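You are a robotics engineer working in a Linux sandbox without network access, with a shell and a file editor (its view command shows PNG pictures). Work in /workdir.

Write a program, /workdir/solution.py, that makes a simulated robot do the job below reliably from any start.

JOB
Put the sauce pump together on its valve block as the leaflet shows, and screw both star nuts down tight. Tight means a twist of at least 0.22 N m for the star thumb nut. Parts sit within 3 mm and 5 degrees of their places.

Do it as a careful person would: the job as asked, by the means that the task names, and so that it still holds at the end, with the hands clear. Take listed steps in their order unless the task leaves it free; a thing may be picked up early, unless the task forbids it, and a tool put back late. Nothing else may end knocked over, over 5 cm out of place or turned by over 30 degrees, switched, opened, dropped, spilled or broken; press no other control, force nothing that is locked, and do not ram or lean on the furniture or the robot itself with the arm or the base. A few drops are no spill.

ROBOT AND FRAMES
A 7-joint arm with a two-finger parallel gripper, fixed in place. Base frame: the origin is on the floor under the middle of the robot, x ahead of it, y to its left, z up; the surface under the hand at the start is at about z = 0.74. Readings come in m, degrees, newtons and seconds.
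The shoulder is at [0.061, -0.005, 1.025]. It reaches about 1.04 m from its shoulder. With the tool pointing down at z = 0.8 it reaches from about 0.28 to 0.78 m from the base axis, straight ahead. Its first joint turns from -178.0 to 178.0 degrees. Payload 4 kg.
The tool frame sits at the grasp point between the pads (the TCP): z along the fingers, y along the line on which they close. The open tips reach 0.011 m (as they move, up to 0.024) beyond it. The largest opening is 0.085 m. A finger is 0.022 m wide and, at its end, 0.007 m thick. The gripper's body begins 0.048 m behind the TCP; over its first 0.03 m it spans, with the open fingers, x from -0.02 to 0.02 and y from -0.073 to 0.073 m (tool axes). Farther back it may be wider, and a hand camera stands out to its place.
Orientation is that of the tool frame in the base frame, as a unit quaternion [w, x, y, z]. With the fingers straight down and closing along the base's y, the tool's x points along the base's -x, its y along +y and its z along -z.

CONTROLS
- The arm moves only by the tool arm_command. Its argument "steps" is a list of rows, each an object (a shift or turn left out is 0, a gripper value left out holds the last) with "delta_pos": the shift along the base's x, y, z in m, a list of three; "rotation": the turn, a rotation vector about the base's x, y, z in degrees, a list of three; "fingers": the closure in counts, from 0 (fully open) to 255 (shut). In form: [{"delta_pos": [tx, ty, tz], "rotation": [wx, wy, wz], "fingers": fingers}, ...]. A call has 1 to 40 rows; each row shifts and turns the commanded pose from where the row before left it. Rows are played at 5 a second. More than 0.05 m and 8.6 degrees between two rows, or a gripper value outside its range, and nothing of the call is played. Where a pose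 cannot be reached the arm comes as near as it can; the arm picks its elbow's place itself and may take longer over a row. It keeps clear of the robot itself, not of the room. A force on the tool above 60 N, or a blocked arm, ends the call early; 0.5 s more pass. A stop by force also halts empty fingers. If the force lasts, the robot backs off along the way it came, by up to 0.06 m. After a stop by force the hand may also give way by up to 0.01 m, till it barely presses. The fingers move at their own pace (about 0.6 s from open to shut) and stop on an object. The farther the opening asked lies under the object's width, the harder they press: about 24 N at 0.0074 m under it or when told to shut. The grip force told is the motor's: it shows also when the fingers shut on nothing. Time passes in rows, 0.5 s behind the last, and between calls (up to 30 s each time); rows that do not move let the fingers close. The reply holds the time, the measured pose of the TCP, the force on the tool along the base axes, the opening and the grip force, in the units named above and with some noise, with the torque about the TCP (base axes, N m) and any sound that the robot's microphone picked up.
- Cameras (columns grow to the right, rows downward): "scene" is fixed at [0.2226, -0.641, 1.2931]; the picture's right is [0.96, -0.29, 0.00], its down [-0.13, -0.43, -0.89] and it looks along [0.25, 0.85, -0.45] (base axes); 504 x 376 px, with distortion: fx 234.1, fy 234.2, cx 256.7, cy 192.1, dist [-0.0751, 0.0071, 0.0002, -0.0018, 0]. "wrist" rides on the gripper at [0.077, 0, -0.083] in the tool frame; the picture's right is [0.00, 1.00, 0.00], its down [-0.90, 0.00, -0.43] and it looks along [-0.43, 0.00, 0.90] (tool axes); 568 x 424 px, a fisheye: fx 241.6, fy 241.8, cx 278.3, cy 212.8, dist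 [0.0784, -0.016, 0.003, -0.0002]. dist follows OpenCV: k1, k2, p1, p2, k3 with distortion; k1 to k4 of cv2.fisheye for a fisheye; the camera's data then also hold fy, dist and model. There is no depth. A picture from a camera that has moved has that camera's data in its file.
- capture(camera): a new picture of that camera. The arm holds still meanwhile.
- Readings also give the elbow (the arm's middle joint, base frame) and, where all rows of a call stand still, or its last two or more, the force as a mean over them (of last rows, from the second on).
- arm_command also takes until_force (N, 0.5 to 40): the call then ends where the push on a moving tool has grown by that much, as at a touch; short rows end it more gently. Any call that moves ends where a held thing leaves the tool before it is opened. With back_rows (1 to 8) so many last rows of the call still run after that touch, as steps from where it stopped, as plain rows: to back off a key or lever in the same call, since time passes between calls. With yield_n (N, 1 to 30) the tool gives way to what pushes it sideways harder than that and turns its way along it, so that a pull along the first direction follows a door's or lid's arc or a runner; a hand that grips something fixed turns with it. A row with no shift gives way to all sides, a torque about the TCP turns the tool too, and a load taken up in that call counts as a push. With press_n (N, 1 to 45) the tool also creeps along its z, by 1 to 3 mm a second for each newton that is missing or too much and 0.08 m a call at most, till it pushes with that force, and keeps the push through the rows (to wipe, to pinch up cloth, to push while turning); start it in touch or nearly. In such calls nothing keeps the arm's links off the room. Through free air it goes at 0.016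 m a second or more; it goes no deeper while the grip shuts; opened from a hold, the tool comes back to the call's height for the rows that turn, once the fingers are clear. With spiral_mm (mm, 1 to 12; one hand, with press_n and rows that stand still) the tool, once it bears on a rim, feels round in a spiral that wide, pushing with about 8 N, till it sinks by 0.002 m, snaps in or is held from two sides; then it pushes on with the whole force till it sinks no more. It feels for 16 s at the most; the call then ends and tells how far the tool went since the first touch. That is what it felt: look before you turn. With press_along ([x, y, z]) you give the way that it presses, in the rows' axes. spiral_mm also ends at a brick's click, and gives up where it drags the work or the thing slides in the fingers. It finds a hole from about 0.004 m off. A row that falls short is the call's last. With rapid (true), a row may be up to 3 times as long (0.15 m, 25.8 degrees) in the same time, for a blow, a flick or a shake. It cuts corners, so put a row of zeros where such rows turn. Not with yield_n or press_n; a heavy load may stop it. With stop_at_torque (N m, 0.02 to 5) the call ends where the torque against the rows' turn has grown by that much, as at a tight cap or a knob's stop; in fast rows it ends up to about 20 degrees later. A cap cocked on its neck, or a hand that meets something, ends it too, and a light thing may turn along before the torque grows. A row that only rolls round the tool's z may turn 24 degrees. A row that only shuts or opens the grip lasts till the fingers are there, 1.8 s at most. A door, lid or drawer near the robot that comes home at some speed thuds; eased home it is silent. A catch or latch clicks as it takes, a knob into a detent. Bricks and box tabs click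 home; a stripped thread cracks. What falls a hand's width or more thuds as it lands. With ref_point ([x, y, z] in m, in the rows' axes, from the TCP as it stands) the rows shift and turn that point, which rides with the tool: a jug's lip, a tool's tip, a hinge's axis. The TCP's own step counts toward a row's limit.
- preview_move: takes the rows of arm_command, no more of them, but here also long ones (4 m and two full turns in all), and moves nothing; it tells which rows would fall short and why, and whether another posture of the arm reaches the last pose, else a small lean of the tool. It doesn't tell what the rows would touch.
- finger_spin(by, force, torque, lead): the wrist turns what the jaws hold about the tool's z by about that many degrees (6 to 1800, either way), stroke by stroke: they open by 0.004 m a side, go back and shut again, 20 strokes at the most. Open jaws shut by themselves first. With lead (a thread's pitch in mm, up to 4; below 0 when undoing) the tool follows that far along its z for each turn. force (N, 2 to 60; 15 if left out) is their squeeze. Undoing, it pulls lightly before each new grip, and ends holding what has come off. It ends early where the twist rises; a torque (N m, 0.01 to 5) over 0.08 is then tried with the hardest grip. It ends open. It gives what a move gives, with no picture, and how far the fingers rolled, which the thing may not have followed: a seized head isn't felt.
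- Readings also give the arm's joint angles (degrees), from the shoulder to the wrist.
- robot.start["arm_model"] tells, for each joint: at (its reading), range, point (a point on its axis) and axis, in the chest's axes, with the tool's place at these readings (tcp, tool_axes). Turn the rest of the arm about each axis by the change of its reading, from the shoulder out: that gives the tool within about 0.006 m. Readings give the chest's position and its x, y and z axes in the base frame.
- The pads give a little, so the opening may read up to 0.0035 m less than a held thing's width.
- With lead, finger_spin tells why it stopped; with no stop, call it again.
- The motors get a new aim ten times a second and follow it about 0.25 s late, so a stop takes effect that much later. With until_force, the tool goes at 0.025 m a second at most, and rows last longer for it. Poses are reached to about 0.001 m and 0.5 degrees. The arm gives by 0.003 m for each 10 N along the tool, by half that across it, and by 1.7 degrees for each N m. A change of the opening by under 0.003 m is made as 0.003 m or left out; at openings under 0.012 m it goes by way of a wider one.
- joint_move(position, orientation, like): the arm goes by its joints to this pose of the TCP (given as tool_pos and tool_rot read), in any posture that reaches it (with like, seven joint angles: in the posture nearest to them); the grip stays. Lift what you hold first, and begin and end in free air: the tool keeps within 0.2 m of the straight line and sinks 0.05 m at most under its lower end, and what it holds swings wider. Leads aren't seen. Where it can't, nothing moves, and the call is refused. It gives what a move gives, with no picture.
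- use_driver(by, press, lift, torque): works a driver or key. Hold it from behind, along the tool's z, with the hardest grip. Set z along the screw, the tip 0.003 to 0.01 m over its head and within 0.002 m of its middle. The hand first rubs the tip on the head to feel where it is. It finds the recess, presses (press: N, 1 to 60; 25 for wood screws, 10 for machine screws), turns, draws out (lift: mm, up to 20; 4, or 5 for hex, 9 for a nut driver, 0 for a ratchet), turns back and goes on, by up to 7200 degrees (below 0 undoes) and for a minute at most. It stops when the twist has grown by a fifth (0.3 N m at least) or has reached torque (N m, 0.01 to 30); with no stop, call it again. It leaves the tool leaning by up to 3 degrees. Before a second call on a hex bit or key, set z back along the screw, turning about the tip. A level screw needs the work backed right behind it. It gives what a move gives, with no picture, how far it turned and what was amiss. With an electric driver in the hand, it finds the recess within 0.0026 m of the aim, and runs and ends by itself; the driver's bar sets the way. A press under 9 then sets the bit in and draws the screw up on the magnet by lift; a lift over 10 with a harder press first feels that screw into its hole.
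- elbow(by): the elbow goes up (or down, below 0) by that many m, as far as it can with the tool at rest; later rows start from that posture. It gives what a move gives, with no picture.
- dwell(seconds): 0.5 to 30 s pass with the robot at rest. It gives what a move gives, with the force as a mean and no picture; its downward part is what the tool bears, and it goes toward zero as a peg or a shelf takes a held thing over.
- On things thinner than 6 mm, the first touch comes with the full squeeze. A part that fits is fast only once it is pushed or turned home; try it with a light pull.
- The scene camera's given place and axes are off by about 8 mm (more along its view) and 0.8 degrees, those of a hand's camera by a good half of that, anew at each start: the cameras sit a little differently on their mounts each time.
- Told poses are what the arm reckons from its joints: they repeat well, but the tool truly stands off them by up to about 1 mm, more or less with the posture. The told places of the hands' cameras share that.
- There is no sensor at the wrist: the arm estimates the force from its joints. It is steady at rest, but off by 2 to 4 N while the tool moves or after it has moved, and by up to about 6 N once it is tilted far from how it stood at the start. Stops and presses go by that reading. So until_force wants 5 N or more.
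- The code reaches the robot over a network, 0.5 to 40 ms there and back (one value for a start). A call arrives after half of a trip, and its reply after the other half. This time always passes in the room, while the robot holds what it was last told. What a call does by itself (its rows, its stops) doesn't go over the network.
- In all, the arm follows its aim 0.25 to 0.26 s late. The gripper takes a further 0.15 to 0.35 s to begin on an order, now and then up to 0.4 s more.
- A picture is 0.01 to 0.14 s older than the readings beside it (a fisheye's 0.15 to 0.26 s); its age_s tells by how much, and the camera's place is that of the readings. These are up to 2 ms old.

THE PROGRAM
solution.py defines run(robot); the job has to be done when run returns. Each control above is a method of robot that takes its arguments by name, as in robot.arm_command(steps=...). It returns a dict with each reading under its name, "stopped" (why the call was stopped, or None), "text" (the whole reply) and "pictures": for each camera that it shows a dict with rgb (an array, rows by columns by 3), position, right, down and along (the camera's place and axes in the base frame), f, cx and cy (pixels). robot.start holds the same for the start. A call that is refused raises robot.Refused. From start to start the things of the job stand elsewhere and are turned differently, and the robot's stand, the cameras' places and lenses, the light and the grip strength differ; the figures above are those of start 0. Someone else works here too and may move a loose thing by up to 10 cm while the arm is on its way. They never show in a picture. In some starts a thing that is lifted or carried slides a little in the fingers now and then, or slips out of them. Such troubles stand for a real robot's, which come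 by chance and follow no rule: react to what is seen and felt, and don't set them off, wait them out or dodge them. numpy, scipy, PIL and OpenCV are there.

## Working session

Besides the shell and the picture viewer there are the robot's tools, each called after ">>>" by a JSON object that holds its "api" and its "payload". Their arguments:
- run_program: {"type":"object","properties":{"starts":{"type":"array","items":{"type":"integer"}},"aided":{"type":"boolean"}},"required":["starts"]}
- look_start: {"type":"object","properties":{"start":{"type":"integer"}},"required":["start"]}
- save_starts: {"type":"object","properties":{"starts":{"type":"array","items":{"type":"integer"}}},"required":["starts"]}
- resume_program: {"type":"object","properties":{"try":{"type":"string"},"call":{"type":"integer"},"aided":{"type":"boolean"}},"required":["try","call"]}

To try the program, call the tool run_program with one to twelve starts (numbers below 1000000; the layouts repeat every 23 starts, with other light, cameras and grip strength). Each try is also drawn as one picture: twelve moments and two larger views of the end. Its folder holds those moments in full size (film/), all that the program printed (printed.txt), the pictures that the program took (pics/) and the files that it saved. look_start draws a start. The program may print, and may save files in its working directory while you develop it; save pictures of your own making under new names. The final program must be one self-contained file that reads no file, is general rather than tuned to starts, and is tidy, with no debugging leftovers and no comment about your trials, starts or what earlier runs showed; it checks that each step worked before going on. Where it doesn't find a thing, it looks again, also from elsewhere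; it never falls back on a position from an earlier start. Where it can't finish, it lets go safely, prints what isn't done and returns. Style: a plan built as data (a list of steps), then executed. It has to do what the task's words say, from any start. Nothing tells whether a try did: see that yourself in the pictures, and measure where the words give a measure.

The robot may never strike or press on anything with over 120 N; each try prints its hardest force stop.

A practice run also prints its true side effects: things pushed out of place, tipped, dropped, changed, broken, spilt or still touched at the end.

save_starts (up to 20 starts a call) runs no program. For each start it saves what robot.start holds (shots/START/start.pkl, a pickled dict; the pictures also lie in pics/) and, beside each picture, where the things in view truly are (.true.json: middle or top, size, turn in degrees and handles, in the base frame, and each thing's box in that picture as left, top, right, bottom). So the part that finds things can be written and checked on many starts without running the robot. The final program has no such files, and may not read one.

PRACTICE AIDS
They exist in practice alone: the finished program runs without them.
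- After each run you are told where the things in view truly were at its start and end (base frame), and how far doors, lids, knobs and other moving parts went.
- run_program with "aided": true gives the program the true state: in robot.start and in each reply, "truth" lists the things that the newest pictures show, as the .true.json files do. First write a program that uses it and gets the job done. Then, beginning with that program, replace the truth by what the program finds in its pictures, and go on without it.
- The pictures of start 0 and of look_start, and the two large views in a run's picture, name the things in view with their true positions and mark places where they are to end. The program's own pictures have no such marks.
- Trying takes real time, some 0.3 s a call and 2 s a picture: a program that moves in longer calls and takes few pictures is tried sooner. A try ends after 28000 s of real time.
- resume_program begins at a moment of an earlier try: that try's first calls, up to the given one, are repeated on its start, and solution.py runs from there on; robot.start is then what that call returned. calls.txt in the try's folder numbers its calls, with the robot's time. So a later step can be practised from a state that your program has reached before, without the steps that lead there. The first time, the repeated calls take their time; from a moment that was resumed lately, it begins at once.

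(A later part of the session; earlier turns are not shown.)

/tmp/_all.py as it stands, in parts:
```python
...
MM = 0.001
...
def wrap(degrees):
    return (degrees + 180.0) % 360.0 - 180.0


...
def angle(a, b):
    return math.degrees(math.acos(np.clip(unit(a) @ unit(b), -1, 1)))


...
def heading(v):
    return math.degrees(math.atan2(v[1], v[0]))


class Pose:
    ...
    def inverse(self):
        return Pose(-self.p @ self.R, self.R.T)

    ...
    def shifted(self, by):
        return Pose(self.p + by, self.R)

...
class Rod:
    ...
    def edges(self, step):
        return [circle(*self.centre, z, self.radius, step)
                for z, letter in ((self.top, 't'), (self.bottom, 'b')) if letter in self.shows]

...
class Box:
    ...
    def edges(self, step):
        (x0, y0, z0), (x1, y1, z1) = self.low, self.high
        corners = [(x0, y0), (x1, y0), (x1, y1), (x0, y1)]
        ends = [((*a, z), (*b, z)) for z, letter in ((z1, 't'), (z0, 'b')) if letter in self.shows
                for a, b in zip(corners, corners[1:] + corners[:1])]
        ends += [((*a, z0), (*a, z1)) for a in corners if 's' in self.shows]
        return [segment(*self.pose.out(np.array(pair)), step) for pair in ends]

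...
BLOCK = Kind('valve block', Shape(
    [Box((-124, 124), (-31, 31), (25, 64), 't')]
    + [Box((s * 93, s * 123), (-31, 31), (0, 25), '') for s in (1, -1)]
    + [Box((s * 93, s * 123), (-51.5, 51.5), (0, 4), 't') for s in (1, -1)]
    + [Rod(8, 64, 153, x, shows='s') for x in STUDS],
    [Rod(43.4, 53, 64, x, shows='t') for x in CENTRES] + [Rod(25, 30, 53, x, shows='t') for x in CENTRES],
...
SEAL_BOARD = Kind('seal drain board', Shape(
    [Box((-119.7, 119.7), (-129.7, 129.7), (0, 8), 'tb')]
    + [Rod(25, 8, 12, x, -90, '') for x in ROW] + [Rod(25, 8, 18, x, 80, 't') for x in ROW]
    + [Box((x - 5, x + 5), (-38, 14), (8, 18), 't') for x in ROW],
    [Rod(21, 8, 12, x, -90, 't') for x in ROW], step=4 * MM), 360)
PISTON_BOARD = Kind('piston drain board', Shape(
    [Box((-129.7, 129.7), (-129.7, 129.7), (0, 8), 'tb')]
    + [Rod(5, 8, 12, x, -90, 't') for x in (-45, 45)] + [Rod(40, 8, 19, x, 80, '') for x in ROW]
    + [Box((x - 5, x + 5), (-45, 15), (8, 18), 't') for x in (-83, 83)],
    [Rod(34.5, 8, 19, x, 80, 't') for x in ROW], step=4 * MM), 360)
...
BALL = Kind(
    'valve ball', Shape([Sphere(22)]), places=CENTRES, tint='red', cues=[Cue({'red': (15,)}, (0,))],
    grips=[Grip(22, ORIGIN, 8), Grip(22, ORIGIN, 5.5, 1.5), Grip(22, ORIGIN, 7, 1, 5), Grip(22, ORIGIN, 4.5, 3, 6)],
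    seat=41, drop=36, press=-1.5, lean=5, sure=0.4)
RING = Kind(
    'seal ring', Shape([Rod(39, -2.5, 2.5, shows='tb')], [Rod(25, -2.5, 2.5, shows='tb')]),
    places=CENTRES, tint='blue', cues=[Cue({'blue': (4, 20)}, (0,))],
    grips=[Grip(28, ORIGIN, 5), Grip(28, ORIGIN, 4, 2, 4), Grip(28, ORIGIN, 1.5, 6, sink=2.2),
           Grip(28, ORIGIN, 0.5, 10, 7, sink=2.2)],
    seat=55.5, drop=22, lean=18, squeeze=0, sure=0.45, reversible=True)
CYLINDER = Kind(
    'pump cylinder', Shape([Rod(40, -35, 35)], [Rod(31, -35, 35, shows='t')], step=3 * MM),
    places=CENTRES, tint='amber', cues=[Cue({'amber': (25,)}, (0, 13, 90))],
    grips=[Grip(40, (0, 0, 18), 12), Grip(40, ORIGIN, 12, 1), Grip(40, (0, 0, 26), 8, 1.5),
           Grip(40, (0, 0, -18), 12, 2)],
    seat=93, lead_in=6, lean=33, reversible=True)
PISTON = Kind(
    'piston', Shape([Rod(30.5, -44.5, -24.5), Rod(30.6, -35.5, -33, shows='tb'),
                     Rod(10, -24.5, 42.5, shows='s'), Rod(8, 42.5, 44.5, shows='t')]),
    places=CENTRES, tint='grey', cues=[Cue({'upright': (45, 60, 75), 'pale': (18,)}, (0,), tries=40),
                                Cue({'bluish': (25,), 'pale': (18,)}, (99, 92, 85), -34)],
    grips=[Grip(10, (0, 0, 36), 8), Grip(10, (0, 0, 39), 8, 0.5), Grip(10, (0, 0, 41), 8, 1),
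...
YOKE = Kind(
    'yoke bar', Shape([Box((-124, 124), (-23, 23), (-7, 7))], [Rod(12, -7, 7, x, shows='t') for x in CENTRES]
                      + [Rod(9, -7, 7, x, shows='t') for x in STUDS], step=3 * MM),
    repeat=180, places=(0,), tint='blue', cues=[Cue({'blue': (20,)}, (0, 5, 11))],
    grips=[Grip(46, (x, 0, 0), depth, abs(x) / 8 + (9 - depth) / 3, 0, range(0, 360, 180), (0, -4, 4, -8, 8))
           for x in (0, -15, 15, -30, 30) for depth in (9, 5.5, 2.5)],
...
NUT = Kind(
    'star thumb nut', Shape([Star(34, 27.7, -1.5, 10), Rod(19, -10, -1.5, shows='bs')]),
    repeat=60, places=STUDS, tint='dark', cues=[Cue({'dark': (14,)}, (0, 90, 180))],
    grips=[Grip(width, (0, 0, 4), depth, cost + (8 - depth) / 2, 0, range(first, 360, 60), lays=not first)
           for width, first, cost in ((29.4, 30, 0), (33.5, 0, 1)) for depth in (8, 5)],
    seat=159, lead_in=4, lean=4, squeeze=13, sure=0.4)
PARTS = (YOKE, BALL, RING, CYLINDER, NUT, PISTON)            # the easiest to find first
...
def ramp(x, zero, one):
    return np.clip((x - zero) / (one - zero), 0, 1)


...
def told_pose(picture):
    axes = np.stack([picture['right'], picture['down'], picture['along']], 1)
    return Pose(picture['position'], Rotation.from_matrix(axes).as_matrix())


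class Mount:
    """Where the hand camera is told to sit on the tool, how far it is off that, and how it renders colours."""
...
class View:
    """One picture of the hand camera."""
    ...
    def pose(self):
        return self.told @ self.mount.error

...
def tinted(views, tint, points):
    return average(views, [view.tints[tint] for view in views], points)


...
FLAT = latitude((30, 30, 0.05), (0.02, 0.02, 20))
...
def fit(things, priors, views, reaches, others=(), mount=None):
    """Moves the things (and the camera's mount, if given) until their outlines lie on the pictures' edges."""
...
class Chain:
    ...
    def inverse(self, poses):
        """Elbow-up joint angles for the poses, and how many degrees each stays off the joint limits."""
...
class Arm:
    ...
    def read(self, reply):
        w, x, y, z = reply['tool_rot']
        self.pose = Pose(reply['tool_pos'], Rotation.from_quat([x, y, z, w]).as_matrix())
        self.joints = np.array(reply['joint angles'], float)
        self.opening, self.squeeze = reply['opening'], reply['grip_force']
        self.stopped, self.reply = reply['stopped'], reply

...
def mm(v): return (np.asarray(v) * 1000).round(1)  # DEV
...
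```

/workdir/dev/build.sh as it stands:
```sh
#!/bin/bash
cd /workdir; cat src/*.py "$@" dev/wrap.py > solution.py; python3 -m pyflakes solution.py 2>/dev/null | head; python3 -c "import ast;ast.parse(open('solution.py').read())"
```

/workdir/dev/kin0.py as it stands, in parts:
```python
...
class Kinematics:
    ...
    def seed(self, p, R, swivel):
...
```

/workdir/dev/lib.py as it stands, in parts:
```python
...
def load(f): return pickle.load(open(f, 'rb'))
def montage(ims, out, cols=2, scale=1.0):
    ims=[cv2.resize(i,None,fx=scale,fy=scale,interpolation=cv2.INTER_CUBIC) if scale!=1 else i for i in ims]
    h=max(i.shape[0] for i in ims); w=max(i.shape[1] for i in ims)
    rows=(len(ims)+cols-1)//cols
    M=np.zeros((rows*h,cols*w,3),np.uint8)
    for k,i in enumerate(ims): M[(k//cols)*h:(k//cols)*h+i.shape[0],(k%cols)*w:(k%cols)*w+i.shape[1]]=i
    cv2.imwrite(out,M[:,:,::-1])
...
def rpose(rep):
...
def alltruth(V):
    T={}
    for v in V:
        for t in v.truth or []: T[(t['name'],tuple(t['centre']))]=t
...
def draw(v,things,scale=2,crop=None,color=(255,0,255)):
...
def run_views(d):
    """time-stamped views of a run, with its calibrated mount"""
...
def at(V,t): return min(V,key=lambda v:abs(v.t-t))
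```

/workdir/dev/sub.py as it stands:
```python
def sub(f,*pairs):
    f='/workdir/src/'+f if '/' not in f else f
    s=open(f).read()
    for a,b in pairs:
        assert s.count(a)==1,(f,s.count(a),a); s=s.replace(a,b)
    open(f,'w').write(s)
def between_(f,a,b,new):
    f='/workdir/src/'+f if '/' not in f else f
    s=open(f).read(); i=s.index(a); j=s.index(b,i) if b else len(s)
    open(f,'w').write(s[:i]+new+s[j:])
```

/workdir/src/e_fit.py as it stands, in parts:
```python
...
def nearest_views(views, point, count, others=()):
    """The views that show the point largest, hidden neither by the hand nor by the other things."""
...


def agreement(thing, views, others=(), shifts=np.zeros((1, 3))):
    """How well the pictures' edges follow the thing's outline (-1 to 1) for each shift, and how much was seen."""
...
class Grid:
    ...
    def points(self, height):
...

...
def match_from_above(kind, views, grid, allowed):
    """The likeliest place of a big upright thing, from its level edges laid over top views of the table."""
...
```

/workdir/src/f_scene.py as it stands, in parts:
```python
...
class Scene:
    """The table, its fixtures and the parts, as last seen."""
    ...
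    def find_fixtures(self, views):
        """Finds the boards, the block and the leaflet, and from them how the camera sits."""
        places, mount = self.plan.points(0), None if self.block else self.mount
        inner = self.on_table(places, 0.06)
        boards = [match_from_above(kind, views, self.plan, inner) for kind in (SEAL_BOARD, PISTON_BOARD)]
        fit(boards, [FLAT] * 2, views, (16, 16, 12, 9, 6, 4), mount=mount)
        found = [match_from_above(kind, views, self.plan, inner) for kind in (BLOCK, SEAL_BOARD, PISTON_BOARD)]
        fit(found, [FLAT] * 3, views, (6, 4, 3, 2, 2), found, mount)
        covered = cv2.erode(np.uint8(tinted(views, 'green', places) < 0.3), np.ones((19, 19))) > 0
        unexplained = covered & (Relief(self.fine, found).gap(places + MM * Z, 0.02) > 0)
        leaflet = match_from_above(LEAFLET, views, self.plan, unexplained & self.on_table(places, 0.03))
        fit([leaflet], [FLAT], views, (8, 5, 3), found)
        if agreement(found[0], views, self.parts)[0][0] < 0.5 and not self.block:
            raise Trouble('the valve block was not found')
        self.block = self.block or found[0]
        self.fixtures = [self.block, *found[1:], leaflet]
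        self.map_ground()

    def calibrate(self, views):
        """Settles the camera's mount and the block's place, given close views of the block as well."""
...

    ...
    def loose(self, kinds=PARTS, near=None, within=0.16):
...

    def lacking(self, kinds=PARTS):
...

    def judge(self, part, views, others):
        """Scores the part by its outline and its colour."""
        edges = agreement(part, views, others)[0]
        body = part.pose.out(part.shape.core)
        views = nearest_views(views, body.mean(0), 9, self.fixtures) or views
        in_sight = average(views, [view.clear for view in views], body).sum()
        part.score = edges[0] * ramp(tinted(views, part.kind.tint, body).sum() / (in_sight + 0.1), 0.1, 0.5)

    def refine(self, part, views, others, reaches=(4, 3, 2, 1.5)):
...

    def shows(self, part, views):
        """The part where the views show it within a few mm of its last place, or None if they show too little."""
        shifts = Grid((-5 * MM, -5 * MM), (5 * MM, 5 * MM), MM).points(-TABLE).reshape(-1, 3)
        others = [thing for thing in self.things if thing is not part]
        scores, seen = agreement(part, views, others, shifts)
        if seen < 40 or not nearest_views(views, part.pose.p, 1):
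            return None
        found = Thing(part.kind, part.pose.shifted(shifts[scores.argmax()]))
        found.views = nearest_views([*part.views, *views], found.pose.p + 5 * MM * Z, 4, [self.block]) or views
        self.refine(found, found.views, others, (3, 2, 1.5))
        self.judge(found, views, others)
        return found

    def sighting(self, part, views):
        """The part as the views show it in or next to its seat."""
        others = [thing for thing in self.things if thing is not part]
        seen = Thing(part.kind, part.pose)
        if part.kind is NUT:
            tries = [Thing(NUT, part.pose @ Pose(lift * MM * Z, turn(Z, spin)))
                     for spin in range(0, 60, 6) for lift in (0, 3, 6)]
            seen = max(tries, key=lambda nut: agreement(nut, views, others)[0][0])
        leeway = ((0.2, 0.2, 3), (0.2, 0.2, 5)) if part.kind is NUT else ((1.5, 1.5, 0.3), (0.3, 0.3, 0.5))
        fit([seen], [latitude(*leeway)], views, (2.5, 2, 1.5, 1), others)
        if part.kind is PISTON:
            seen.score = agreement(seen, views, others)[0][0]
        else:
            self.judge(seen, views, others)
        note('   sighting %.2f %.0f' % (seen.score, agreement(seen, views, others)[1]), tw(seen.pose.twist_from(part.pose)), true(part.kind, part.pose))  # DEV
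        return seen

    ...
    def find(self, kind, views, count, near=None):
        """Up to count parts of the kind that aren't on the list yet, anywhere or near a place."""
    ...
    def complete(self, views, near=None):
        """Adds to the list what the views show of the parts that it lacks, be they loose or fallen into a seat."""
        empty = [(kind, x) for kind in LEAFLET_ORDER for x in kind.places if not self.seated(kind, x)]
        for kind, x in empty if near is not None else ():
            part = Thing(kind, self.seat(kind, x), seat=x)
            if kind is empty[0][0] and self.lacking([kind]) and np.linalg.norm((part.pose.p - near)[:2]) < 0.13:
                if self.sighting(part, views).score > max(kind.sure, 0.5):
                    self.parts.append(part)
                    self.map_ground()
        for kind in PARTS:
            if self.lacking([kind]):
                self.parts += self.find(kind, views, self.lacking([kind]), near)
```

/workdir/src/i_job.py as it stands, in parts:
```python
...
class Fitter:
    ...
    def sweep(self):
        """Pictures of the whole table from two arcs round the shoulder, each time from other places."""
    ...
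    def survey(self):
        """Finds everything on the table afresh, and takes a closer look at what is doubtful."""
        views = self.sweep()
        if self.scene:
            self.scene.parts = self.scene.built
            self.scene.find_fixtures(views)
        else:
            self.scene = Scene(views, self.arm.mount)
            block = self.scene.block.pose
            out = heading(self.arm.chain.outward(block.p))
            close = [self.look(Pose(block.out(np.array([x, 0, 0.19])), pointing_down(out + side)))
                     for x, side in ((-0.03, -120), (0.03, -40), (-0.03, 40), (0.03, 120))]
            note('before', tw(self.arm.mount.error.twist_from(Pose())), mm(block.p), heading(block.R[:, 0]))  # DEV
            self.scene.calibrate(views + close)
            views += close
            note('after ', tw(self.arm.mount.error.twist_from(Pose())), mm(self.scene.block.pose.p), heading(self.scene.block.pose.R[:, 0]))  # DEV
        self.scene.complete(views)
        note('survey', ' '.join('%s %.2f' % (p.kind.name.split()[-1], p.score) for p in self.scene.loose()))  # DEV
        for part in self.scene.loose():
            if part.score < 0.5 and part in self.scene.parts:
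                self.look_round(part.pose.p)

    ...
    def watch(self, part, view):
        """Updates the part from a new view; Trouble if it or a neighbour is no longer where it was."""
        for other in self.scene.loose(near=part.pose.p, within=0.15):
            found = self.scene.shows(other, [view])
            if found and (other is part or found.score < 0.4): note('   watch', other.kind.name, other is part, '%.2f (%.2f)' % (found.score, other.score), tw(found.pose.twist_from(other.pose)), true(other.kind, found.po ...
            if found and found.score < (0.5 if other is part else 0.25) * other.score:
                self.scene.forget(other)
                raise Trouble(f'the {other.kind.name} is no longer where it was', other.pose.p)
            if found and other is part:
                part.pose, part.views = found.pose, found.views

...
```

```bash
cd /workdir && cat > /tmp/e.py <<'EOF'
exec(open('/workdir/dev/sub.py').read())
s=open('/workdir/src/e_fit.py').read().rstrip('\n')+'''


def match_apart(kinds, views, grid, allowed):
    """The likeliest places of several big things, no two of which can stand in one place."""
    found = {kind: match_from_above(kind, views, grid, allowed) for kind in kinds}
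    for pair in itertools.combinations(kinds, 2):
        a, b = (found[kind].pose.p for kind in pair)
        if np.linalg.norm(a - b) < 0.13:
            elsewhere = allowed & (np.linalg.norm(grid.points(0) - (a + b) / 2, axis=2) > 0.15)
            second = max((match_from_above(kind, views, grid, elsewhere) for kind in pair),
                         key=lambda thing: thing.score - found[thing.kind].score)
            found[second.kind] = second
    return list(found.values())


'''
open('/workdir/src/e_fit.py','w').write(s)
sub('f_scene.py',
("[match_from_above(kind, views, self.plan, inner) for kind in (SEAL_BOARD, PISTON_BOARD)]","match_apart((SEAL_BOARD, PISTON_BOARD), views, self.plan, inner)"),
("[match_from_above(kind, views, self.plan, inner) for kind in (BLOCK, SEAL_BOARD, PISTON_BOARD)]","match_apart((BLOCK, SEAL_BOARD, PISTON_BOARD), views, self.plan, inner)"))
EOF
python3 /tmp/e.py; cat > dev/test_survey.py <<'EOF'
# test_survey.py RUNDIR... : repeats the first survey of full runs offline
exec(open('/workdir/dev/lib.py').read())
cv2.setNumThreads(1)
def first_views(d):
    V=[];mount=None;last=None;prev=None
    with open(d+'/rec.pkl','rb') as f:
        t1=float([l for l in open(d+'/log.txt') if ' after ' in l][0].split()[0])
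        while True:
            name,kw,rep=pickle.load(f)
            if rep.get('time_s',0)>t1+0.3: break
            mount=mount or Mount(rpose(rep).inverse()@told_pose(rep['pictures']['wrist']))
            if 'tool_rot' in rep: last=rep
            if name=='capture':
                p=rep['pictures']['wrist']; p['rgb']=cv2.imdecode(p['rgb'],cv2.IMREAD_UNCHANGED)
                v=View(p,mount,rpose(last),last['opening']); v.truth=rep.get('truth'); v.again=prev=='capture'; V.append(v)
            prev=name
    close=V[-4:]; V=V[:-4]; k=[i for i,v in enumerate(V) if v.again]
    return (V[:k[0]] if k else V),close
if __name__=='__main__':
  for d in sys.argv[1:]:
    t0=time.time(); V,C=first_views(d); m=V[0].mount; T=alltruth(V+C)
    try: sc=Scene(V,m)
    except Trouble as e: print(d,e); continue
    line=' '.join('%.2f'%agreement(f,V,sc.fixtures)[0][0] for f in sc.fixtures); V=V+C; sc.calibrate(V); bad=''
    sc.complete(V)
    for kind in PARTS:
        F=sc.loose([kind]); tt=[t for t in T if t['name']==kind.name]
        for f in F if tt else []:
            t=min(tt,key=lambda t:np.linalg.norm(t['centre']-f.pose.p)); e=(f.pose.p-t['centre'])*1000; dt=angle(f.pose.axis,Z)-t['tilt']
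            if np.linalg.norm(e)>4 or (abs(dt)>4 and kind is not BALL): bad+='\n     %s at %s err %s tilt %.0f vs %d score %.2f'%(kind.name,f.pose.p.round(3),e.round(1),angle(f.pose.axis,Z),t['tilt'],f.score)
        if len(F)<len(kind.places): bad+='\n     MISSING '+kind.name
        line+=' %s %.2f'%(kind.name.split()[-1][:3],min([f.score for f in F]+[9]))
    print(d.split('/')[-1],line,'%.0fs'%(time.time()-t0),bad,flush=True)
EOF
cat > /tmp/t.py <<'EOF'
__name__='x'
exec(open('/workdir/dev/test_survey.py').read())
V,C=first_views('runs/019_start47'); sc=Scene(V,V[0].mount); V=V+C; sc.calibrate(V)
for k in (YOKE,BALL,RING): sc.parts+=sc.find(k,V,len(k.places))
o=sc.search
def search(kind,cue,seed,views):
    p=o(kind,cue,seed,views); print(seed.round(3),len(views),p.pose.p.round(3),round(angle(p.pose.axis,Z)),round(p.score,2)); return p
sc.search=search
sc.find(CYLINDER,V,3)
P=np.array([0.329,0.279,0.775])
montage([draw(v,[],2,(P,(80,60))) for v in nearest_views(V,P,6)],'/tmp/m.png',3)
EOF
python3 /tmp/t.py; python3 dev/test_survey.py runs/020_start63
```

```text
[0.276 0.266 0.74 ] 5 [0.261 0.265 0.775] 0 0.67
[0.432 0.126 0.74 ] 5 [0.436 0.131 0.775] 0 0.71
[ 1.008 -0.002  0.74 ] 4 [ 1.023 -0.016  0.759] 92 0.1
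[0.504 0.898 0.74 ] 3 [0.514 0.894 0.76 ] 89 0.04
[0.592 0.814 0.74 ] 2 [0.581 0.799 0.775] 0 0.02
020_start63 0.77 0.68 0.75 0.93 bar 0.88 bal 0.83 rin 0.79 cyl 0.73 nut 0.69 pis 0.58 21s 
```

View /tmp/m.png

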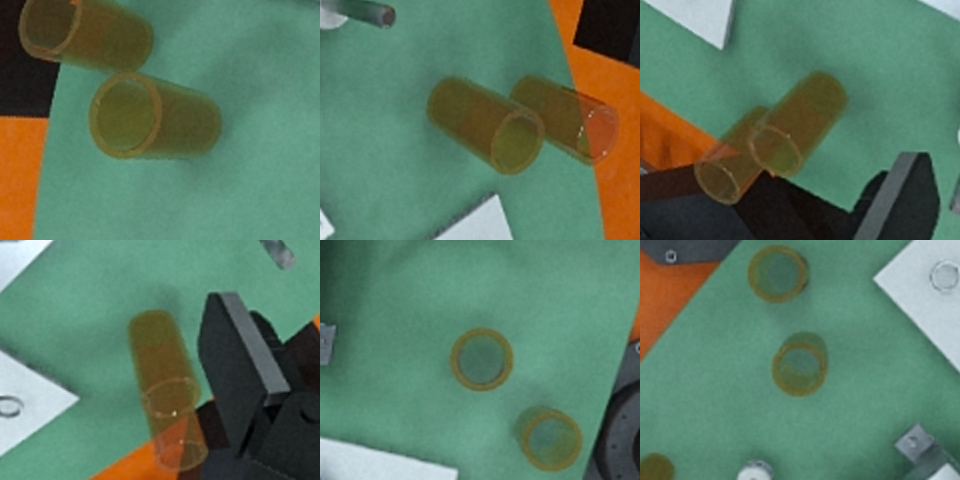

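```bash
cd /workdir && cat > /tmp/e.py <<'EOF'
exec(open('/workdir/dev/sub.py').read())
sub('f_scene.py',
("""            if self.lacking([kind]):
                self.parts += self.find(kind, views, self.lacking([kind]), near)
""","""            while self.lacking([kind]) and (found := self.find(kind, views, self.lacking([kind]), near)):
                self.parts += [part for part in found if part.score > 0.45] or found[:1]
"""))
EOF
python3 /tmp/e.py; grep -h -B2 "no longer where" runs/020_start64/log.txt | cut -c1-150; cat > /tmp/t.py <<'EOF'
exec(open('/workdir/dev/lib.py').read())
ims=[]
for d,t in (('019_start35',489.1),('019_start55',317.0),('019_start48',353.6)):
    V=run_views('runs/'+d); ims.append(at(V,t).rgb)
V=run_views('runs/020_start64')
for l in open('runs/020_start64/log.txt'):
    if 'watch' in l and ('False' in l): last=float(l.split()[0])
    if 'watch' in l: lw=float(l.split()[0])
    if 'no longer' in l: ims.append(at(V,lw).rgb)
montage(ims,'/tmp/m.png',3,0.9)
EOF
python3 /tmp/t.py
```

```text
 107.3    watch valve ball True 0.88 (0.86) 0.6 -0.1 0.0/-0.0 0.0 -0.0 | TRUE 0.5 -0.9 -0.0 tilt 0 (0)
 107.3    watch piston False 0.00 (0.77) -0.0 -0.1 -0.0/-0.0 0.0 0.0 | TRUE 0.5 -0.3 -0.5 tilt 0 (0)
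fit the valve ball at 58 mm along the block: the piston is no longer where it was
--
 246.3 grasp pump cylinder [556.5 329.  783.2] tilt 0 cost 0.1 slant 0 grip 0 open 58
 249.5    watch pump cylinder True 0.27 (0.71) -0.0 -0.2 -0.0/-0.0 0.0 -0.1 | TRUE 0.5 -0.8 -0.2 tilt 0 (0)
fit the pump cylinder at -58 mm along the block: the pump cylinder is no longer where it was
```

View /tmp/m.png

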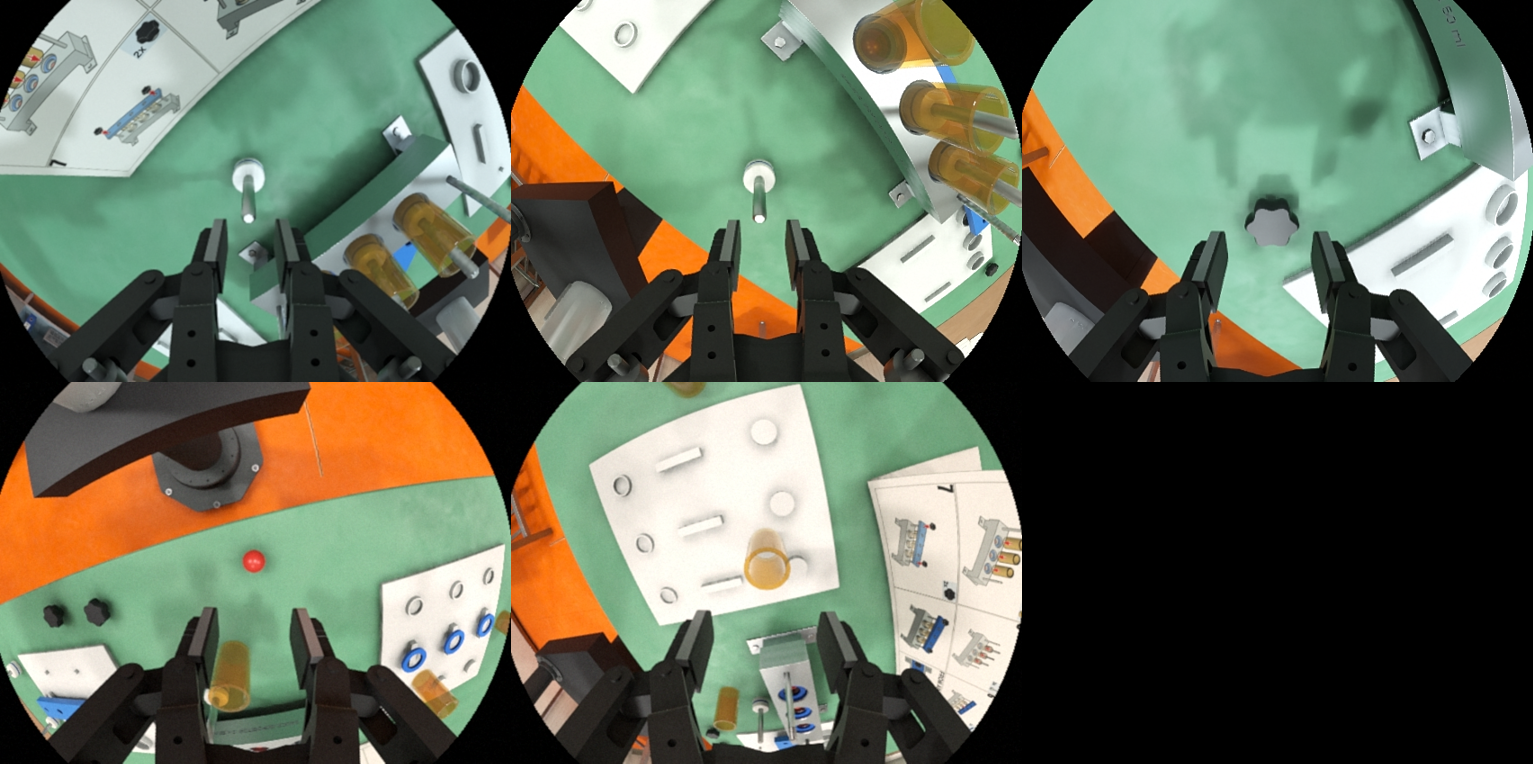

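```bash
cd /workdir && cat > /tmp/e.py <<'EOF'
exec(open('/workdir/dev/sub.py').read())
sub('f_scene.py',
('''    def judge(self, part, views, others):
        """Scores the part by its outline and its colour."""''','''    def judge(self, part, views, others, lenience=0.0):
        """Scores the part by its outline and its colour; with the wrong colour it keeps the share `lenience`."""'''),
("""        part.score = edges[0] * ramp(tinted(views, part.kind.tint, body).sum() / (in_sight + 0.1), 0.1, 0.5)
""","""        colour = ramp(tinted(views, part.kind.tint, body).sum() / (in_sight + 0.1), 0.1, 0.5)
        part.score = edges[0] * max(colour, lenience)
"""),
("    def shows(self, part, views):","    def shows(self, part, views, lenience=0.0):"),
("""        self.judge(found, views, others)
        return found""","""        self.judge(found, views, others, lenience)
        return found"""),
("""        if part.kind is PISTON:
            seen.score = agreement(seen, views, others)[0][0]
        else:
            self.judge(seen, views, others)
""","""        self.judge(seen, views, others, {PISTON: 1.0, CYLINDER: 0.6, NUT: 0.6}.get(part.kind, 0.0))
"""))
sub('i_job.py',
("found = self.scene.shows(other, [view])","found = self.scene.shows(other, [view], 0.6)"),
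("""        self.scene.complete(views)
""","""        self.scene.complete(views)
        if self.scene.lacking():
            self.scene.complete(self.sweep())
"""))
EOF
python3 /tmp/e.py; python3 dev/test_survey.py runs/019_start{47,35,55} runs/020_start{57,59,61,64}
```

```text
019_start47 0.81 0.75 0.76 0.96 bar 0.90 bal 0.85 rin 0.85 cyl 0.67 nut 0.69 pis 0.54 24s 
019_start35 0.78 0.73 0.85 0.97 bar 0.90 bal 0.91 rin 0.83 cyl 0.75 nut 0.44 pis 0.54 26s 
019_start55 0.78 0.74 0.73 0.96 bar 0.90 bal 0.86 rin 0.84 cyl 0.73 nut 0.70 pis 0.62 17s 
020_start57 0.76 0.72 0.76 0.93 bar 0.89 bal 0.85 rin 0.79 cyl 0.72 nut 0.73 pis 0.67 13s 
020_start59 0.76 0.70 0.71 0.58 bar 0.84 bal 0.85 rin 0.81 cyl 0.65 nut 0.68 pis 0.44 37s 
     yoke bar at [ 0.809 -0.013  0.755] err [-0.9 -0.7  2.1] tilt 0 vs 9 score 0.84
020_start61 0.74 0.72 0.78 0.97 bar 0.88 bal 0.85 rin 0.84 cyl 0.67 nut 0.69 pis 0.61 15s 
020_start64 0.78 0.70 0.75 0.97 bar 0.88 bal 0.86 rin 0.81 cyl 0.71 nut 0.71 pis 0.71 15s 
```

```bash
cd /workdir && cat > /tmp/t.py <<'EOF'
exec(open('/workdir/dev/lib.py').read())
import collections
C=collections.Counter(); mx=0
for d in sorted(glob.glob('runs/0[12][049]_start*')):
    if not os.path.exists(d+'/rec.pkl') or d[5:8] not in('014','019','020'): continue
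    with open(d+'/rec.pkl','rb') as f:
        big=0
        while True:
            try: name,kw,rep=pickle.load(f)
            except Exception: break
            for k in rep:
                if 'sound' in k or 'heard' in k: C[(d[5:],name,str(rep[k])[:70])]+=1
            if 'refused' in rep: print(d,rep)
            if 'ft_force' in rep: big=max(big,np.linalg.norm(rep['ft_force']))
    print(d[5:],round(big,1),end='; ')
print()
for k,v in C.items(): print(k,v)
print(rep.keys())
EOF
python3 /tmp/t.py | cut -c1-600 | tail -40
```

```text
014_start27 4.4; 014_start28 4.8; 014_start29 5.5; 014_start30 4.8; 014_start31 6.3; 014_start35 10.0; 014_start45 8.8; 019_start35 7.3; 019_start46 5.3; 019_start47 6.3; 019_start48 5.0; 019_start49 9.4; 019_start55 6.9; 019_start56 5.8; 020_start57 5.1; 020_start59 4.8; 020_start60 5.5; 020_start61 5.8; 020_start62 4.9; 020_start63 4.0; 020_start64 5.1; 
('014_start28', 'arm_command', 'thud') 1
('014_start31', 'arm_command', 'thud') 1
dict_keys(['stopped', 'text', 'time_s', 'tool_pos', 'tool_rot', 'ft_force', 'mean force', 'wrist_torque', 'opening', 'grip_force', 'joint angles', 'elbow', "joints allow a turn about the tool's z of", 'chest position', 'chest axes', 'truth', 'pictures'])
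```

```bash
cd /workdir && cat > /tmp/t.py <<'EOF'
__name__='x'
exec(open('/workdir/dev/test_survey.py').read())
V,C=first_views('runs/020_start59'); sc=Scene(V,V[0].mount); L=sc.fixtures[3]
print(L.pose.p,heading(L.pose.R[:,0]),L.score,[t for t in alltruth(V) if t['name']=='leaflet'][0])
montage([draw(v,sc.fixtures,1) for v in nearest_views(V,L.pose.p+0.1*Z,2)],'/tmp/m.png',2)
EOF
python3 /tmp/t.py | cut -c1-300
```

```text
[0.7719 0.5355 0.7401] -43.63769396599367 0.6404847 {'name': 'leaflet', 'centre': [0.758, 0.547, 0.873], 'size': [0.42, 0.193, 0.265], 'yaw': -44.0, 'tilt': 0, 'foot_top_z': [0.74, 1.005]}
```

View /tmp/m.png

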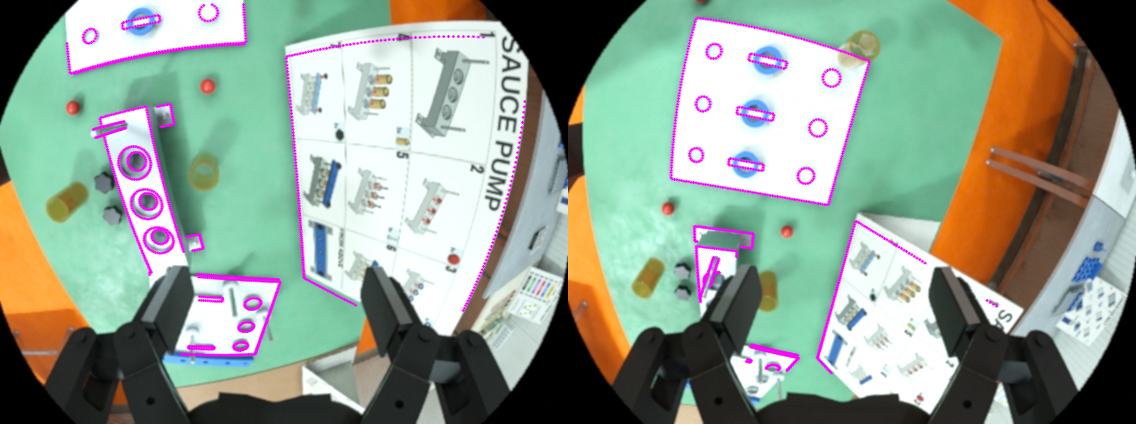

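```bash
cd /workdir && cat > /tmp/e.py <<'EOF'
exec(open('/workdir/dev/sub.py').read())
sub('f_scene.py',
("""        fit([leaflet], [FLAT], views, (8, 5, 3), found)
""","""        fit([leaflet], [FLAT], views, (8, 5, 3), found)
        slides = np.arange(-30, 31)[:, None] * MM * leaflet.pose.R[:, 0]
        leaflet.pose = leaflet.pose.shifted(slides[agreement(leaflet, views, found, slides)[0].argmax()])
"""))
EOF
python3 /tmp/e.py; cat > /tmp/t.py <<'EOF'
__name__='x'
exec(open('/workdir/dev/test_survey.py').read())
for d in sys.argv[1:]:
    V,C=first_views(d); sc=Scene(V,V[0].mount); L=sc.fixtures[3]
    t=[t for t in alltruth(V+C) if t['name']=='leaflet'][0]
    print(d[5:],mm((L.pose.p-t['centre'])@L.pose.R)[:2],round(wrap(heading(L.pose.R[:,0])-t['yaw']),1),' '.join('%.2f'%agreement(f,V,sc.fixtures)[0][0] for f in sc.fixtures),flush=True)
EOF
python3 /tmp/t.py runs/020_start* > /tmp/a.txt & python3 /tmp/t.py runs/019_start* runs/014_start{29,30} > /tmp/b.txt; wait; cat /tmp/a.txt /tmp/b.txt; dev/build.sh
```

```text
020_start57 [ 1. -0.] 0.1 0.76 0.72 0.76 0.93
020_start59 [3.1 1.3] 0.4 0.76 0.70 0.71 0.97
020_start60 [-1.2  1.7] -0.1 0.77 0.71 0.79 0.97
020_start61 [-0.4 -1.1] 0.3 0.74 0.72 0.78 0.97
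020_start62 [0.8 0.6] 0.1 0.79 0.71 0.79 0.93
020_start63 [-0.1  0.9] 0.4 0.77 0.68 0.75 0.93
020_start64 [-1.6  0. ] -0.3 0.78 0.70 0.75 0.97
019_start35 [-1.5  0.3] 0.0 0.78 0.73 0.85 0.97
019_start46 [0.9 0.6] 0.3 0.77 0.68 0.72 0.95
019_start47 [1.6 0.9] -0.4 0.81 0.75 0.76 0.96
019_start48 [1.5 0.9] -0.6 0.78 0.70 0.80 0.94
019_start49 [0.8 1.1] 0.3 0.80 0.74 0.75 0.95
019_start55 [0.1 0.4] 0.4 0.78 0.74 0.73 0.96
019_start56 [-0.7  1.3] -0.5 0.77 0.72 0.72 0.93
014_start29 [-0.9  0.6] -0.4 0.75 0.73 0.77 0.95
014_start30 [1.2 2.6] -0.3 0.76 0.69 0.78 0.96
```

>>> {"api": "run_program", "payload": {"starts": [65,66,67,68,50,52,53], "aided": true}}

```text
start 65: the program ran to its end; ended at 904 s after 361 calls; force stops 0; side effects: none; picture: runs/021_start65/film.png
truly, at the start (base frame, m): valve ball middle [0.575, 0.265, 0.751], turned -83.0 degrees; seal ring middle [0.504, 0.626, 0.76], turned 79.0 degrees; pump cylinder middle [0.302, 0.327, 0.775], turned -131.0 degrees; piston middle [0.425, -0.274, 0.784], turned -13.0 degrees; valve ball middle [0.611, 0.549, 0.759], turned -71.0 degrees; seal ring middle [0.49, 0.552, 0.76], turned 79.0 degrees; pump cylinder middle [0.287, 0.454, 0.775], turned -144.0 degrees; piston middle [0.358, -0.075, 0.792], turned 86.0 degrees; valve ball middle [0.553, 0.517, 0.759], turned 134.0 degrees; seal ring middle [0.476, 0.478, 0.76], turned 79.0 degrees; pump cylinder middle [0.388, 0.311, 0.775], turned 120.0 degrees; piston middle [0.59, 0.104, 0.784], turned 148.0 degrees; yoke bar middle [0.377, 0.035, 0.76], turned 166.0 degrees; star thumb nut middle [0.344, 0.249, 0.75], turned -167.0 degrees; star thumb nut middle [0.341, -0.178, 0.758], turned -88.0 degrees; piston drain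 board middle [0.446, -0.075, 0.75], turned -90.0 degrees
truly, at the end (base frame, m): pump cylinder middle [0.495, 0.279, 0.833], turned -162.0 degrees; piston middle [0.494, 0.163, 0.842], turned 48.0 degrees; pump cylinder middle [0.495, 0.163, 0.833], turned 171.0 degrees; piston middle [0.495, 0.279, 0.842], turned 131.0 degrees; pump cylinder middle [0.494, 0.221, 0.833], turned 105.0 degrees; piston middle [0.494, 0.221, 0.842], turned 158.0 degrees; yoke bar middle [0.495, 0.22, 0.875], turned 90.0 degrees; star thumb nut middle [0.495, 0.112, 0.892], turned 95.0 degrees; star thumb nut middle [0.495, 0.328, 0.892], turned -15.0 degrees; seal drain board middle [0.502, 0.55, 0.749], turned -101.0 degrees; leaflet middle [0.774, 0.136, 0.873], turned -93.0 degrees

start 66: the program ran to its end; ended at 847 s after 354 calls; force stops 0; side effects: none; picture: runs/021_start66/film.png
truly, at the start (base frame, m): valve ball middle [0.408, 0.441, 0.751], turned -125.0 degrees; seal ring middle [0.543, 0.545, 0.76], turned 90.0 degrees; pump cylinder middle [0.438, 0.245, 0.775], turned -147.0 degrees; piston middle [0.452, 0.101, 0.784], turned 171.0 degrees; valve ball middle [0.759, 0.606, 0.751], turned -38.0 degrees; seal ring middle [0.543, 0.47, 0.76], turned 90.0 degrees; pump cylinder middle [0.703, 0.206, 0.775], turned -27.0 degrees; piston middle [0.494, 0.153, 0.784], turned -82.0 degrees; valve ball middle [0.798, 0.541, 0.751], turned -142.0 degrees; seal ring middle [0.543, 0.395, 0.76], turned 90.0 degrees; pump cylinder middle [0.754, 0.295, 0.775], turned 35.0 degrees; piston middle [0.372, -0.077, 0.784], turned -128.0 degrees; yoke bar middle [0.73, -0.049, 0.747], turned -84.0 degrees; star thumb nut middle [0.73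, -0.29, 0.75], turned 26.0 degrees; star thumb nut middle [0.389, 0.053, 0.75], turned -94.0 degrees
truly, at the end (base frame, m): pump cylinder middle [0.595, 0.113, 0.833], turned -147.0 degrees; piston middle [0.596, 0.171, 0.842], turned 171.0 degrees; pump cylinder middle [0.596, 0.17, 0.833], turned -27.0 degrees; piston middle [0.595, 0.113, 0.842], turned -81.0 degrees; pump cylinder middle [0.595, 0.228, 0.833], turned 65.0 degrees; piston middle [0.595, 0.229, 0.843], turned -83.0 degrees; yoke bar middle [0.595, 0.17, 0.875], turned -90.0 degrees; star thumb nut middle [0.595, 0.278, 0.892], turned 136.0 degrees; star thumb nut middle [0.595, 0.062, 0.892], turned -176.0 degrees; seal drain board middle [0.555, 0.47, 0.749], turned -90.0 degrees; leaflet middle [0.911, 0.052, 0.873], turned -91.0 degrees

start 67: the program ran to its end; ended at 960 s after 396 calls; force stops 0; side effects: none; picture: runs/021_start67/film.png
truly, at the start (base frame, m): valve ball middle [0.459, 0.032, 0.751], turned -125.0 degrees; seal ring middle [0.52, 0.319, 0.76], turned 86.0 degrees; pump cylinder middle [0.571, 0.452, 0.775], turned 102.0 degrees; piston middle [0.67, -0.05, 0.784], turned 99.0 degrees; valve ball middle [0.786, 0.183, 0.751], turned 69.0 degrees; seal ring middle [0.515, 0.244, 0.76], turned 86.0 degrees; pump cylinder middle [0.688, 0.439, 0.775], turned -167.0 degrees; piston middle [0.528, -0.408, 0.792], turned 52.0 degrees; valve ball middle [0.412, 0.274, 0.759], turned 119.0 degrees; seal ring middle [0.51, 0.17, 0.76], turned 86.0 degrees; pump cylinder middle [0.389, 0.044, 0.775], turned -112.0 degrees; piston middle [0.542, -0.071, 0.784], turned -176.0 degrees; yoke bar middle [0.623, -0.409, 0.763], turned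 84.0 degrees; star thumb nut middle [0.486, -0.042, 0.75], turned -54.0 degrees; star thumb nut middle [0.735, -0.496, 0.758], turned 33.0 degrees
truly, at the end (base frame, m): pump cylinder middle [0.595, -0.088, 0.833], turned 58.0 degrees; piston middle [0.595, -0.03, 0.842], turned 100.0 degrees; pump cylinder middle [0.595, 0.028, 0.833], turned 87.0 degrees; piston middle [0.595, -0.088, 0.842], turned 81.0 degrees; pump cylinder middle [0.595, -0.03, 0.833], turned -156.0 degrees; piston middle [0.596, 0.028, 0.842], turned 32.0 degrees; yoke bar middle [0.596, -0.03, 0.875], turned 90.0 degrees; star thumb nut middle [0.595, -0.138, 0.892], turned -133.0 degrees; star thumb nut middle [0.595, 0.078, 0.892], turned 119.0 degrees; seal drain board middle [0.527, 0.244, 0.749], turned -94.0 degrees; leaflet middle [0.91, -0.069, 0.873], turned -90.0 degrees

start 68: the program ran to its end; ended at 886 s after 352 calls; force stops 0; side effects: none; picture: runs/021_start68/film.png
truly, at the start (base frame, m): valve ball middle [0.502, 0.356, 0.751], turned -135.0 degrees; seal ring middle [0.543, 0.645, 0.76], turned 90.0 degrees; pump cylinder middle [0.408, 0.373, 0.775], turned -64.0 degrees; piston middle [0.63, -0.197, 0.784], turned 179.0 degrees; valve ball middle [0.542, 0.423, 0.751], turned -2.0 degrees; seal ring middle [0.543, 0.57, 0.76], turned 90.0 degrees; pump cylinder middle [0.508, 0.749, 0.775], turned -60.0 degrees; piston middle [0.395, -0.043, 0.784], turned -45.0 degrees; valve ball middle [0.735, 0.595, 0.751], turned -117.0 degrees; seal ring middle [0.543, 0.495, 0.76], turned 90.0 degrees; pump cylinder middle [0.698, 0.192, 0.775], turned -14.0 degrees; piston middle [0.571, -0.028, 0.792], turned -110.0 degrees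; yoke bar middle [0.486, 0.195, 0.752], turned -51.0 degrees; star thumb nut middle [0.526, -0.174, 0.755], turned -164.0 degrees; star thumb nut middle [0.488, -0.035, 0.758], turned -91.0 degrees; piston drain board middle [0.589, -0.01, 0.75], turned -84.0 degrees
truly, at the end (base frame, m): pump cylinder middle [0.595, 0.271, 0.833], turned -79.0 degrees; piston middle [0.595, 0.213, 0.842], turned -136.0 degrees; pump cylinder middle [0.594, 0.329, 0.833], turned -31.0 degrees; piston middle [0.594, 0.329, 0.842], turned -1.0 degrees; pump cylinder middle [0.595, 0.213, 0.833], turned -1.0 degrees; piston middle [0.594, 0.271, 0.842], turned -79.0 degrees; yoke bar middle [0.595, 0.27, 0.875], turned -90.0 degrees; star thumb nut middle [0.595, 0.378, 0.892], turned -112.0 degrees; star thumb nut middle [0.595, 0.162, 0.892], turned -150.0 degrees; seal drain board middle [0.555, 0.57, 0.749], turned -90.0 degrees; leaflet middle [0.908, 0.174, 0.873], turned -84.0 degrees

start 50: the program ran to its end; ended at 2036 s after 477 calls; force stops 0; side effects: none; picture: runs/021_start50/film.png
truly, at the start (base frame, m): valve ball middle [0.365, 0.495, 0.751], turned 91.0 degrees; seal ring middle [0.621, 0.54, 0.76], turned 68.0 degrees; pump cylinder middle [0.739, 0.226, 0.775], turned -58.0 degrees; piston middle [0.392, -0.168, 0.751], turned -100.0 degrees; valve ball middle [0.381, 0.324, 0.751], turned -108.0 degrees; seal ring middle [0.593, 0.471, 0.76], turned 68.0 degrees; pump cylinder middle [0.495, 0.156, 0.775], turned -67.0 degrees; piston middle [0.719, -0.172, 0.792], turned 128.0 degrees; valve ball middle [0.456, 0.214, 0.751], turned -111.0 degrees; seal ring middle [0.564, 0.402, 0.76], turned 68.0 degrees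; pump cylinder middle [0.502, 0.04, 0.775], turned -133.0 degrees; piston middle [0.408, -0.023, 0.784], turned -19.0 degrees; yoke bar middle [0.624, -0.058, 0.751], turned 171.0 degrees; star thumb nut middle [0.62, -0.245, 0.758], turned 172.0 degrees; star thumb nut middle [0.437, 0.131, 0.75], turned 83.0 degrees; piston drain board middle [0.6, -0.211, 0.75], turned -100.0 degrees
truly, at the end (base frame, m): pump cylinder middle [0.596, 0.178, 0.833], turned -88.0 degrees; pump cylinder middle [0.595, 0.061, 0.833], turned -110.0 degrees; piston middle [0.595, 0.119, 0.842], turned 158.0 degrees; pump cylinder middle [0.595, 0.119, 0.833], turned -148.0 degrees; piston middle [0.595, 0.061, 0.842], turned -3.0 degrees; yoke bar middle [0.595, 0.12, 0.875], turned 90.0 degrees; star thumb nut middle [0.594, 0.012, 0.892], turned 121.0 degrees; star thumb nut middle [0.595, 0.228, 0.893], turned 75.0 degrees; piston drain board middle [0.6, -0.211, 0.75], turned -100.0 degrees; leaflet middle [0.909, 0.129, 0.873], turned -87.0 degrees
CRASH elf.robot, control)(**arguments))
              ~~~~~~~~~~~~~~~~~~~~~~~~~~~~^^^^^^^^^^^^^
  File "solution.py", line 1938, in call
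    if rep.get('time_s', 0) > 2000: raise RuntimeError('dev time cap')
                                    ^^^^^^^^^^^^^^^^^^^^^^^^^^^^^^^^^^
RuntimeError: dev time cap

start 52: the program ran to its end; ended at 989 s after 393 calls; force stops 0; side effects: none; picture: runs/021_start52/film.png
truly, at the start (base frame, m): valve ball middle [0.536, 0.155, 0.751], turned -136.0 degrees; seal ring middle [0.593, 0.495, 0.76], turned 90.0 degrees; pump cylinder middle [0.426, 0.294, 0.775], turned 122.0 degrees; piston middle [0.458, -0.193, 0.792], turned -34.0 degrees; valve ball middle [0.603, 0.125, 0.751], turned -95.0 degrees; seal ring middle [0.593, 0.42, 0.76], turned 90.0 degrees; pump cylinder middle [0.779, 0.412, 0.775], turned -170.0 degrees; piston middle [0.738, 0.043, 0.784], turned 22.0 degrees; valve ball middle [0.586, 0.602, 0.751], turned 22.0 degrees; seal ring middle [0.593, 0.345, 0.76], turned 90.0 degrees; pump cylinder middle [0.738, 0.144, 0.775], turned -53.0 degrees; piston middle [0.543, 0.007, 0.751], turned 21.0 degrees; yoke bar middle [0.551, -0.267, 0.763], turned -94.0 degrees; star thumb nut middle [0.736, -0.022, 0.75], turned -166.0 degrees; star thumb nut middle [0.694, -0.223, 0.758], turned -93.0 degrees
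truly, at the end (base frame, m): pump cylinder middle [0.646, 0.063, 0.833], turned 77.0 degrees; piston middle [0.645, 0.063, 0.842], turned -5.0 degrees; pump cylinder middle [0.645, 0.177, 0.833], turned -109.0 degrees; piston middle [0.646, 0.121, 0.842], turned 31.0 degrees; pump cylinder middle [0.645, 0.121, 0.833], turned -54.0 degrees; piston middle [0.646, 0.177, 0.843], turned -78.0 degrees; yoke bar middle [0.645, 0.12, 0.875], turned -90.0 degrees; star thumb nut middle [0.645, 0.228, 0.892], turned -130.0 degrees; star thumb nut middle [0.645, 0.012, 0.892], turned -152.0 degrees; seal drain board middle [0.605, 0.42, 0.749], turned -90.0 degrees; leaflet middle [0.914, 0.133, 0.873], turned -82.0 degrees

start 53: the program ran to its end; ended at 487 s after 271 calls; force stops 0; side effects: none; picture: runs/021_start53/film.png
truly, at the start (base frame, m): valve ball middle [0.723, -0.394, 0.751], turned -179.0 degrees; seal ring middle [0.59, -0.447, 0.76], turned 7.0 degrees; pump cylinder middle [0.576, -0.265, 0.76], turned 174.0 degrees; piston middle [0.174, -0.56, 0.784], turned 166.0 degrees; valve ball middle [0.474, -0.415, 0.759], turned 173.0 degrees; seal ring middle [0.515, -0.455, 0.76], turned 7.0 degrees; pump cylinder middle [0.374, -0.476, 0.779], turned 108.0 degrees; piston middle [-0.179, -0.655, 0.784], turned 139.0 degrees; valve ball middle [0.336, -0.383, 0.751], turned -120.0 degrees; seal ring middle [0.441, -0.464, 0.76], turned 7.0 degrees; pump cylinder middle [0.441, -0.655, 0.759], turned 9.0 degrees; piston middle [-0.185, -0.271, 0.784], turned 54.0 degrees; yoke bar middle [0.147, -0.346, 0.751], turned -175.0 degrees; star thumb nut middle [0.079, -0.583, 0.75], turned 102.0 degrees; star thumb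 nut middle [0.131, -0.432, 0.75], turned -77.0 degrees; piston drain board middle [-0.08, -0.455, 0.75], turned -180.0 degrees
truly, at the end (base frame, m): valve ball middle [0.279, -0.495, 0.781], turned 107.0 degrees; pump cylinder middle [0.219, -0.495, 0.833], turned 62.0 degrees; piston middle [0.174, -0.56, 0.784], turned 166.0 degrees; seal ring middle [0.221, -0.494, 0.795], turned -17.0 degrees; pump cylinder middle [0.163, -0.495, 0.833], turned 103.0 degrees; piston middle [-0.179, -0.655, 0.784], turned 139.0 degrees; seal ring middle [0.278, -0.495, 0.795], turned -15.0 degrees; pump cylinder middle [0.366, -0.513, 0.76], turned 171.0 degrees; piston middle [-0.185, -0.271, 0.784], turned 54.0 degrees; yoke bar middle [0.147, -0.346, 0.751], turned -175.0 degrees; star thumb nut middle [0.079, -0.583, 0.75], turned 102.0 degrees; star thumb nut middle [0.131, -0.432, 0.75], turned -77.0 degrees; seal drain board middle [0.517, -0.467, 0.749], turned -173.0 degrees; leaflet middle [0.157, -0.788, 0.873], turned -179.0 degrees
```

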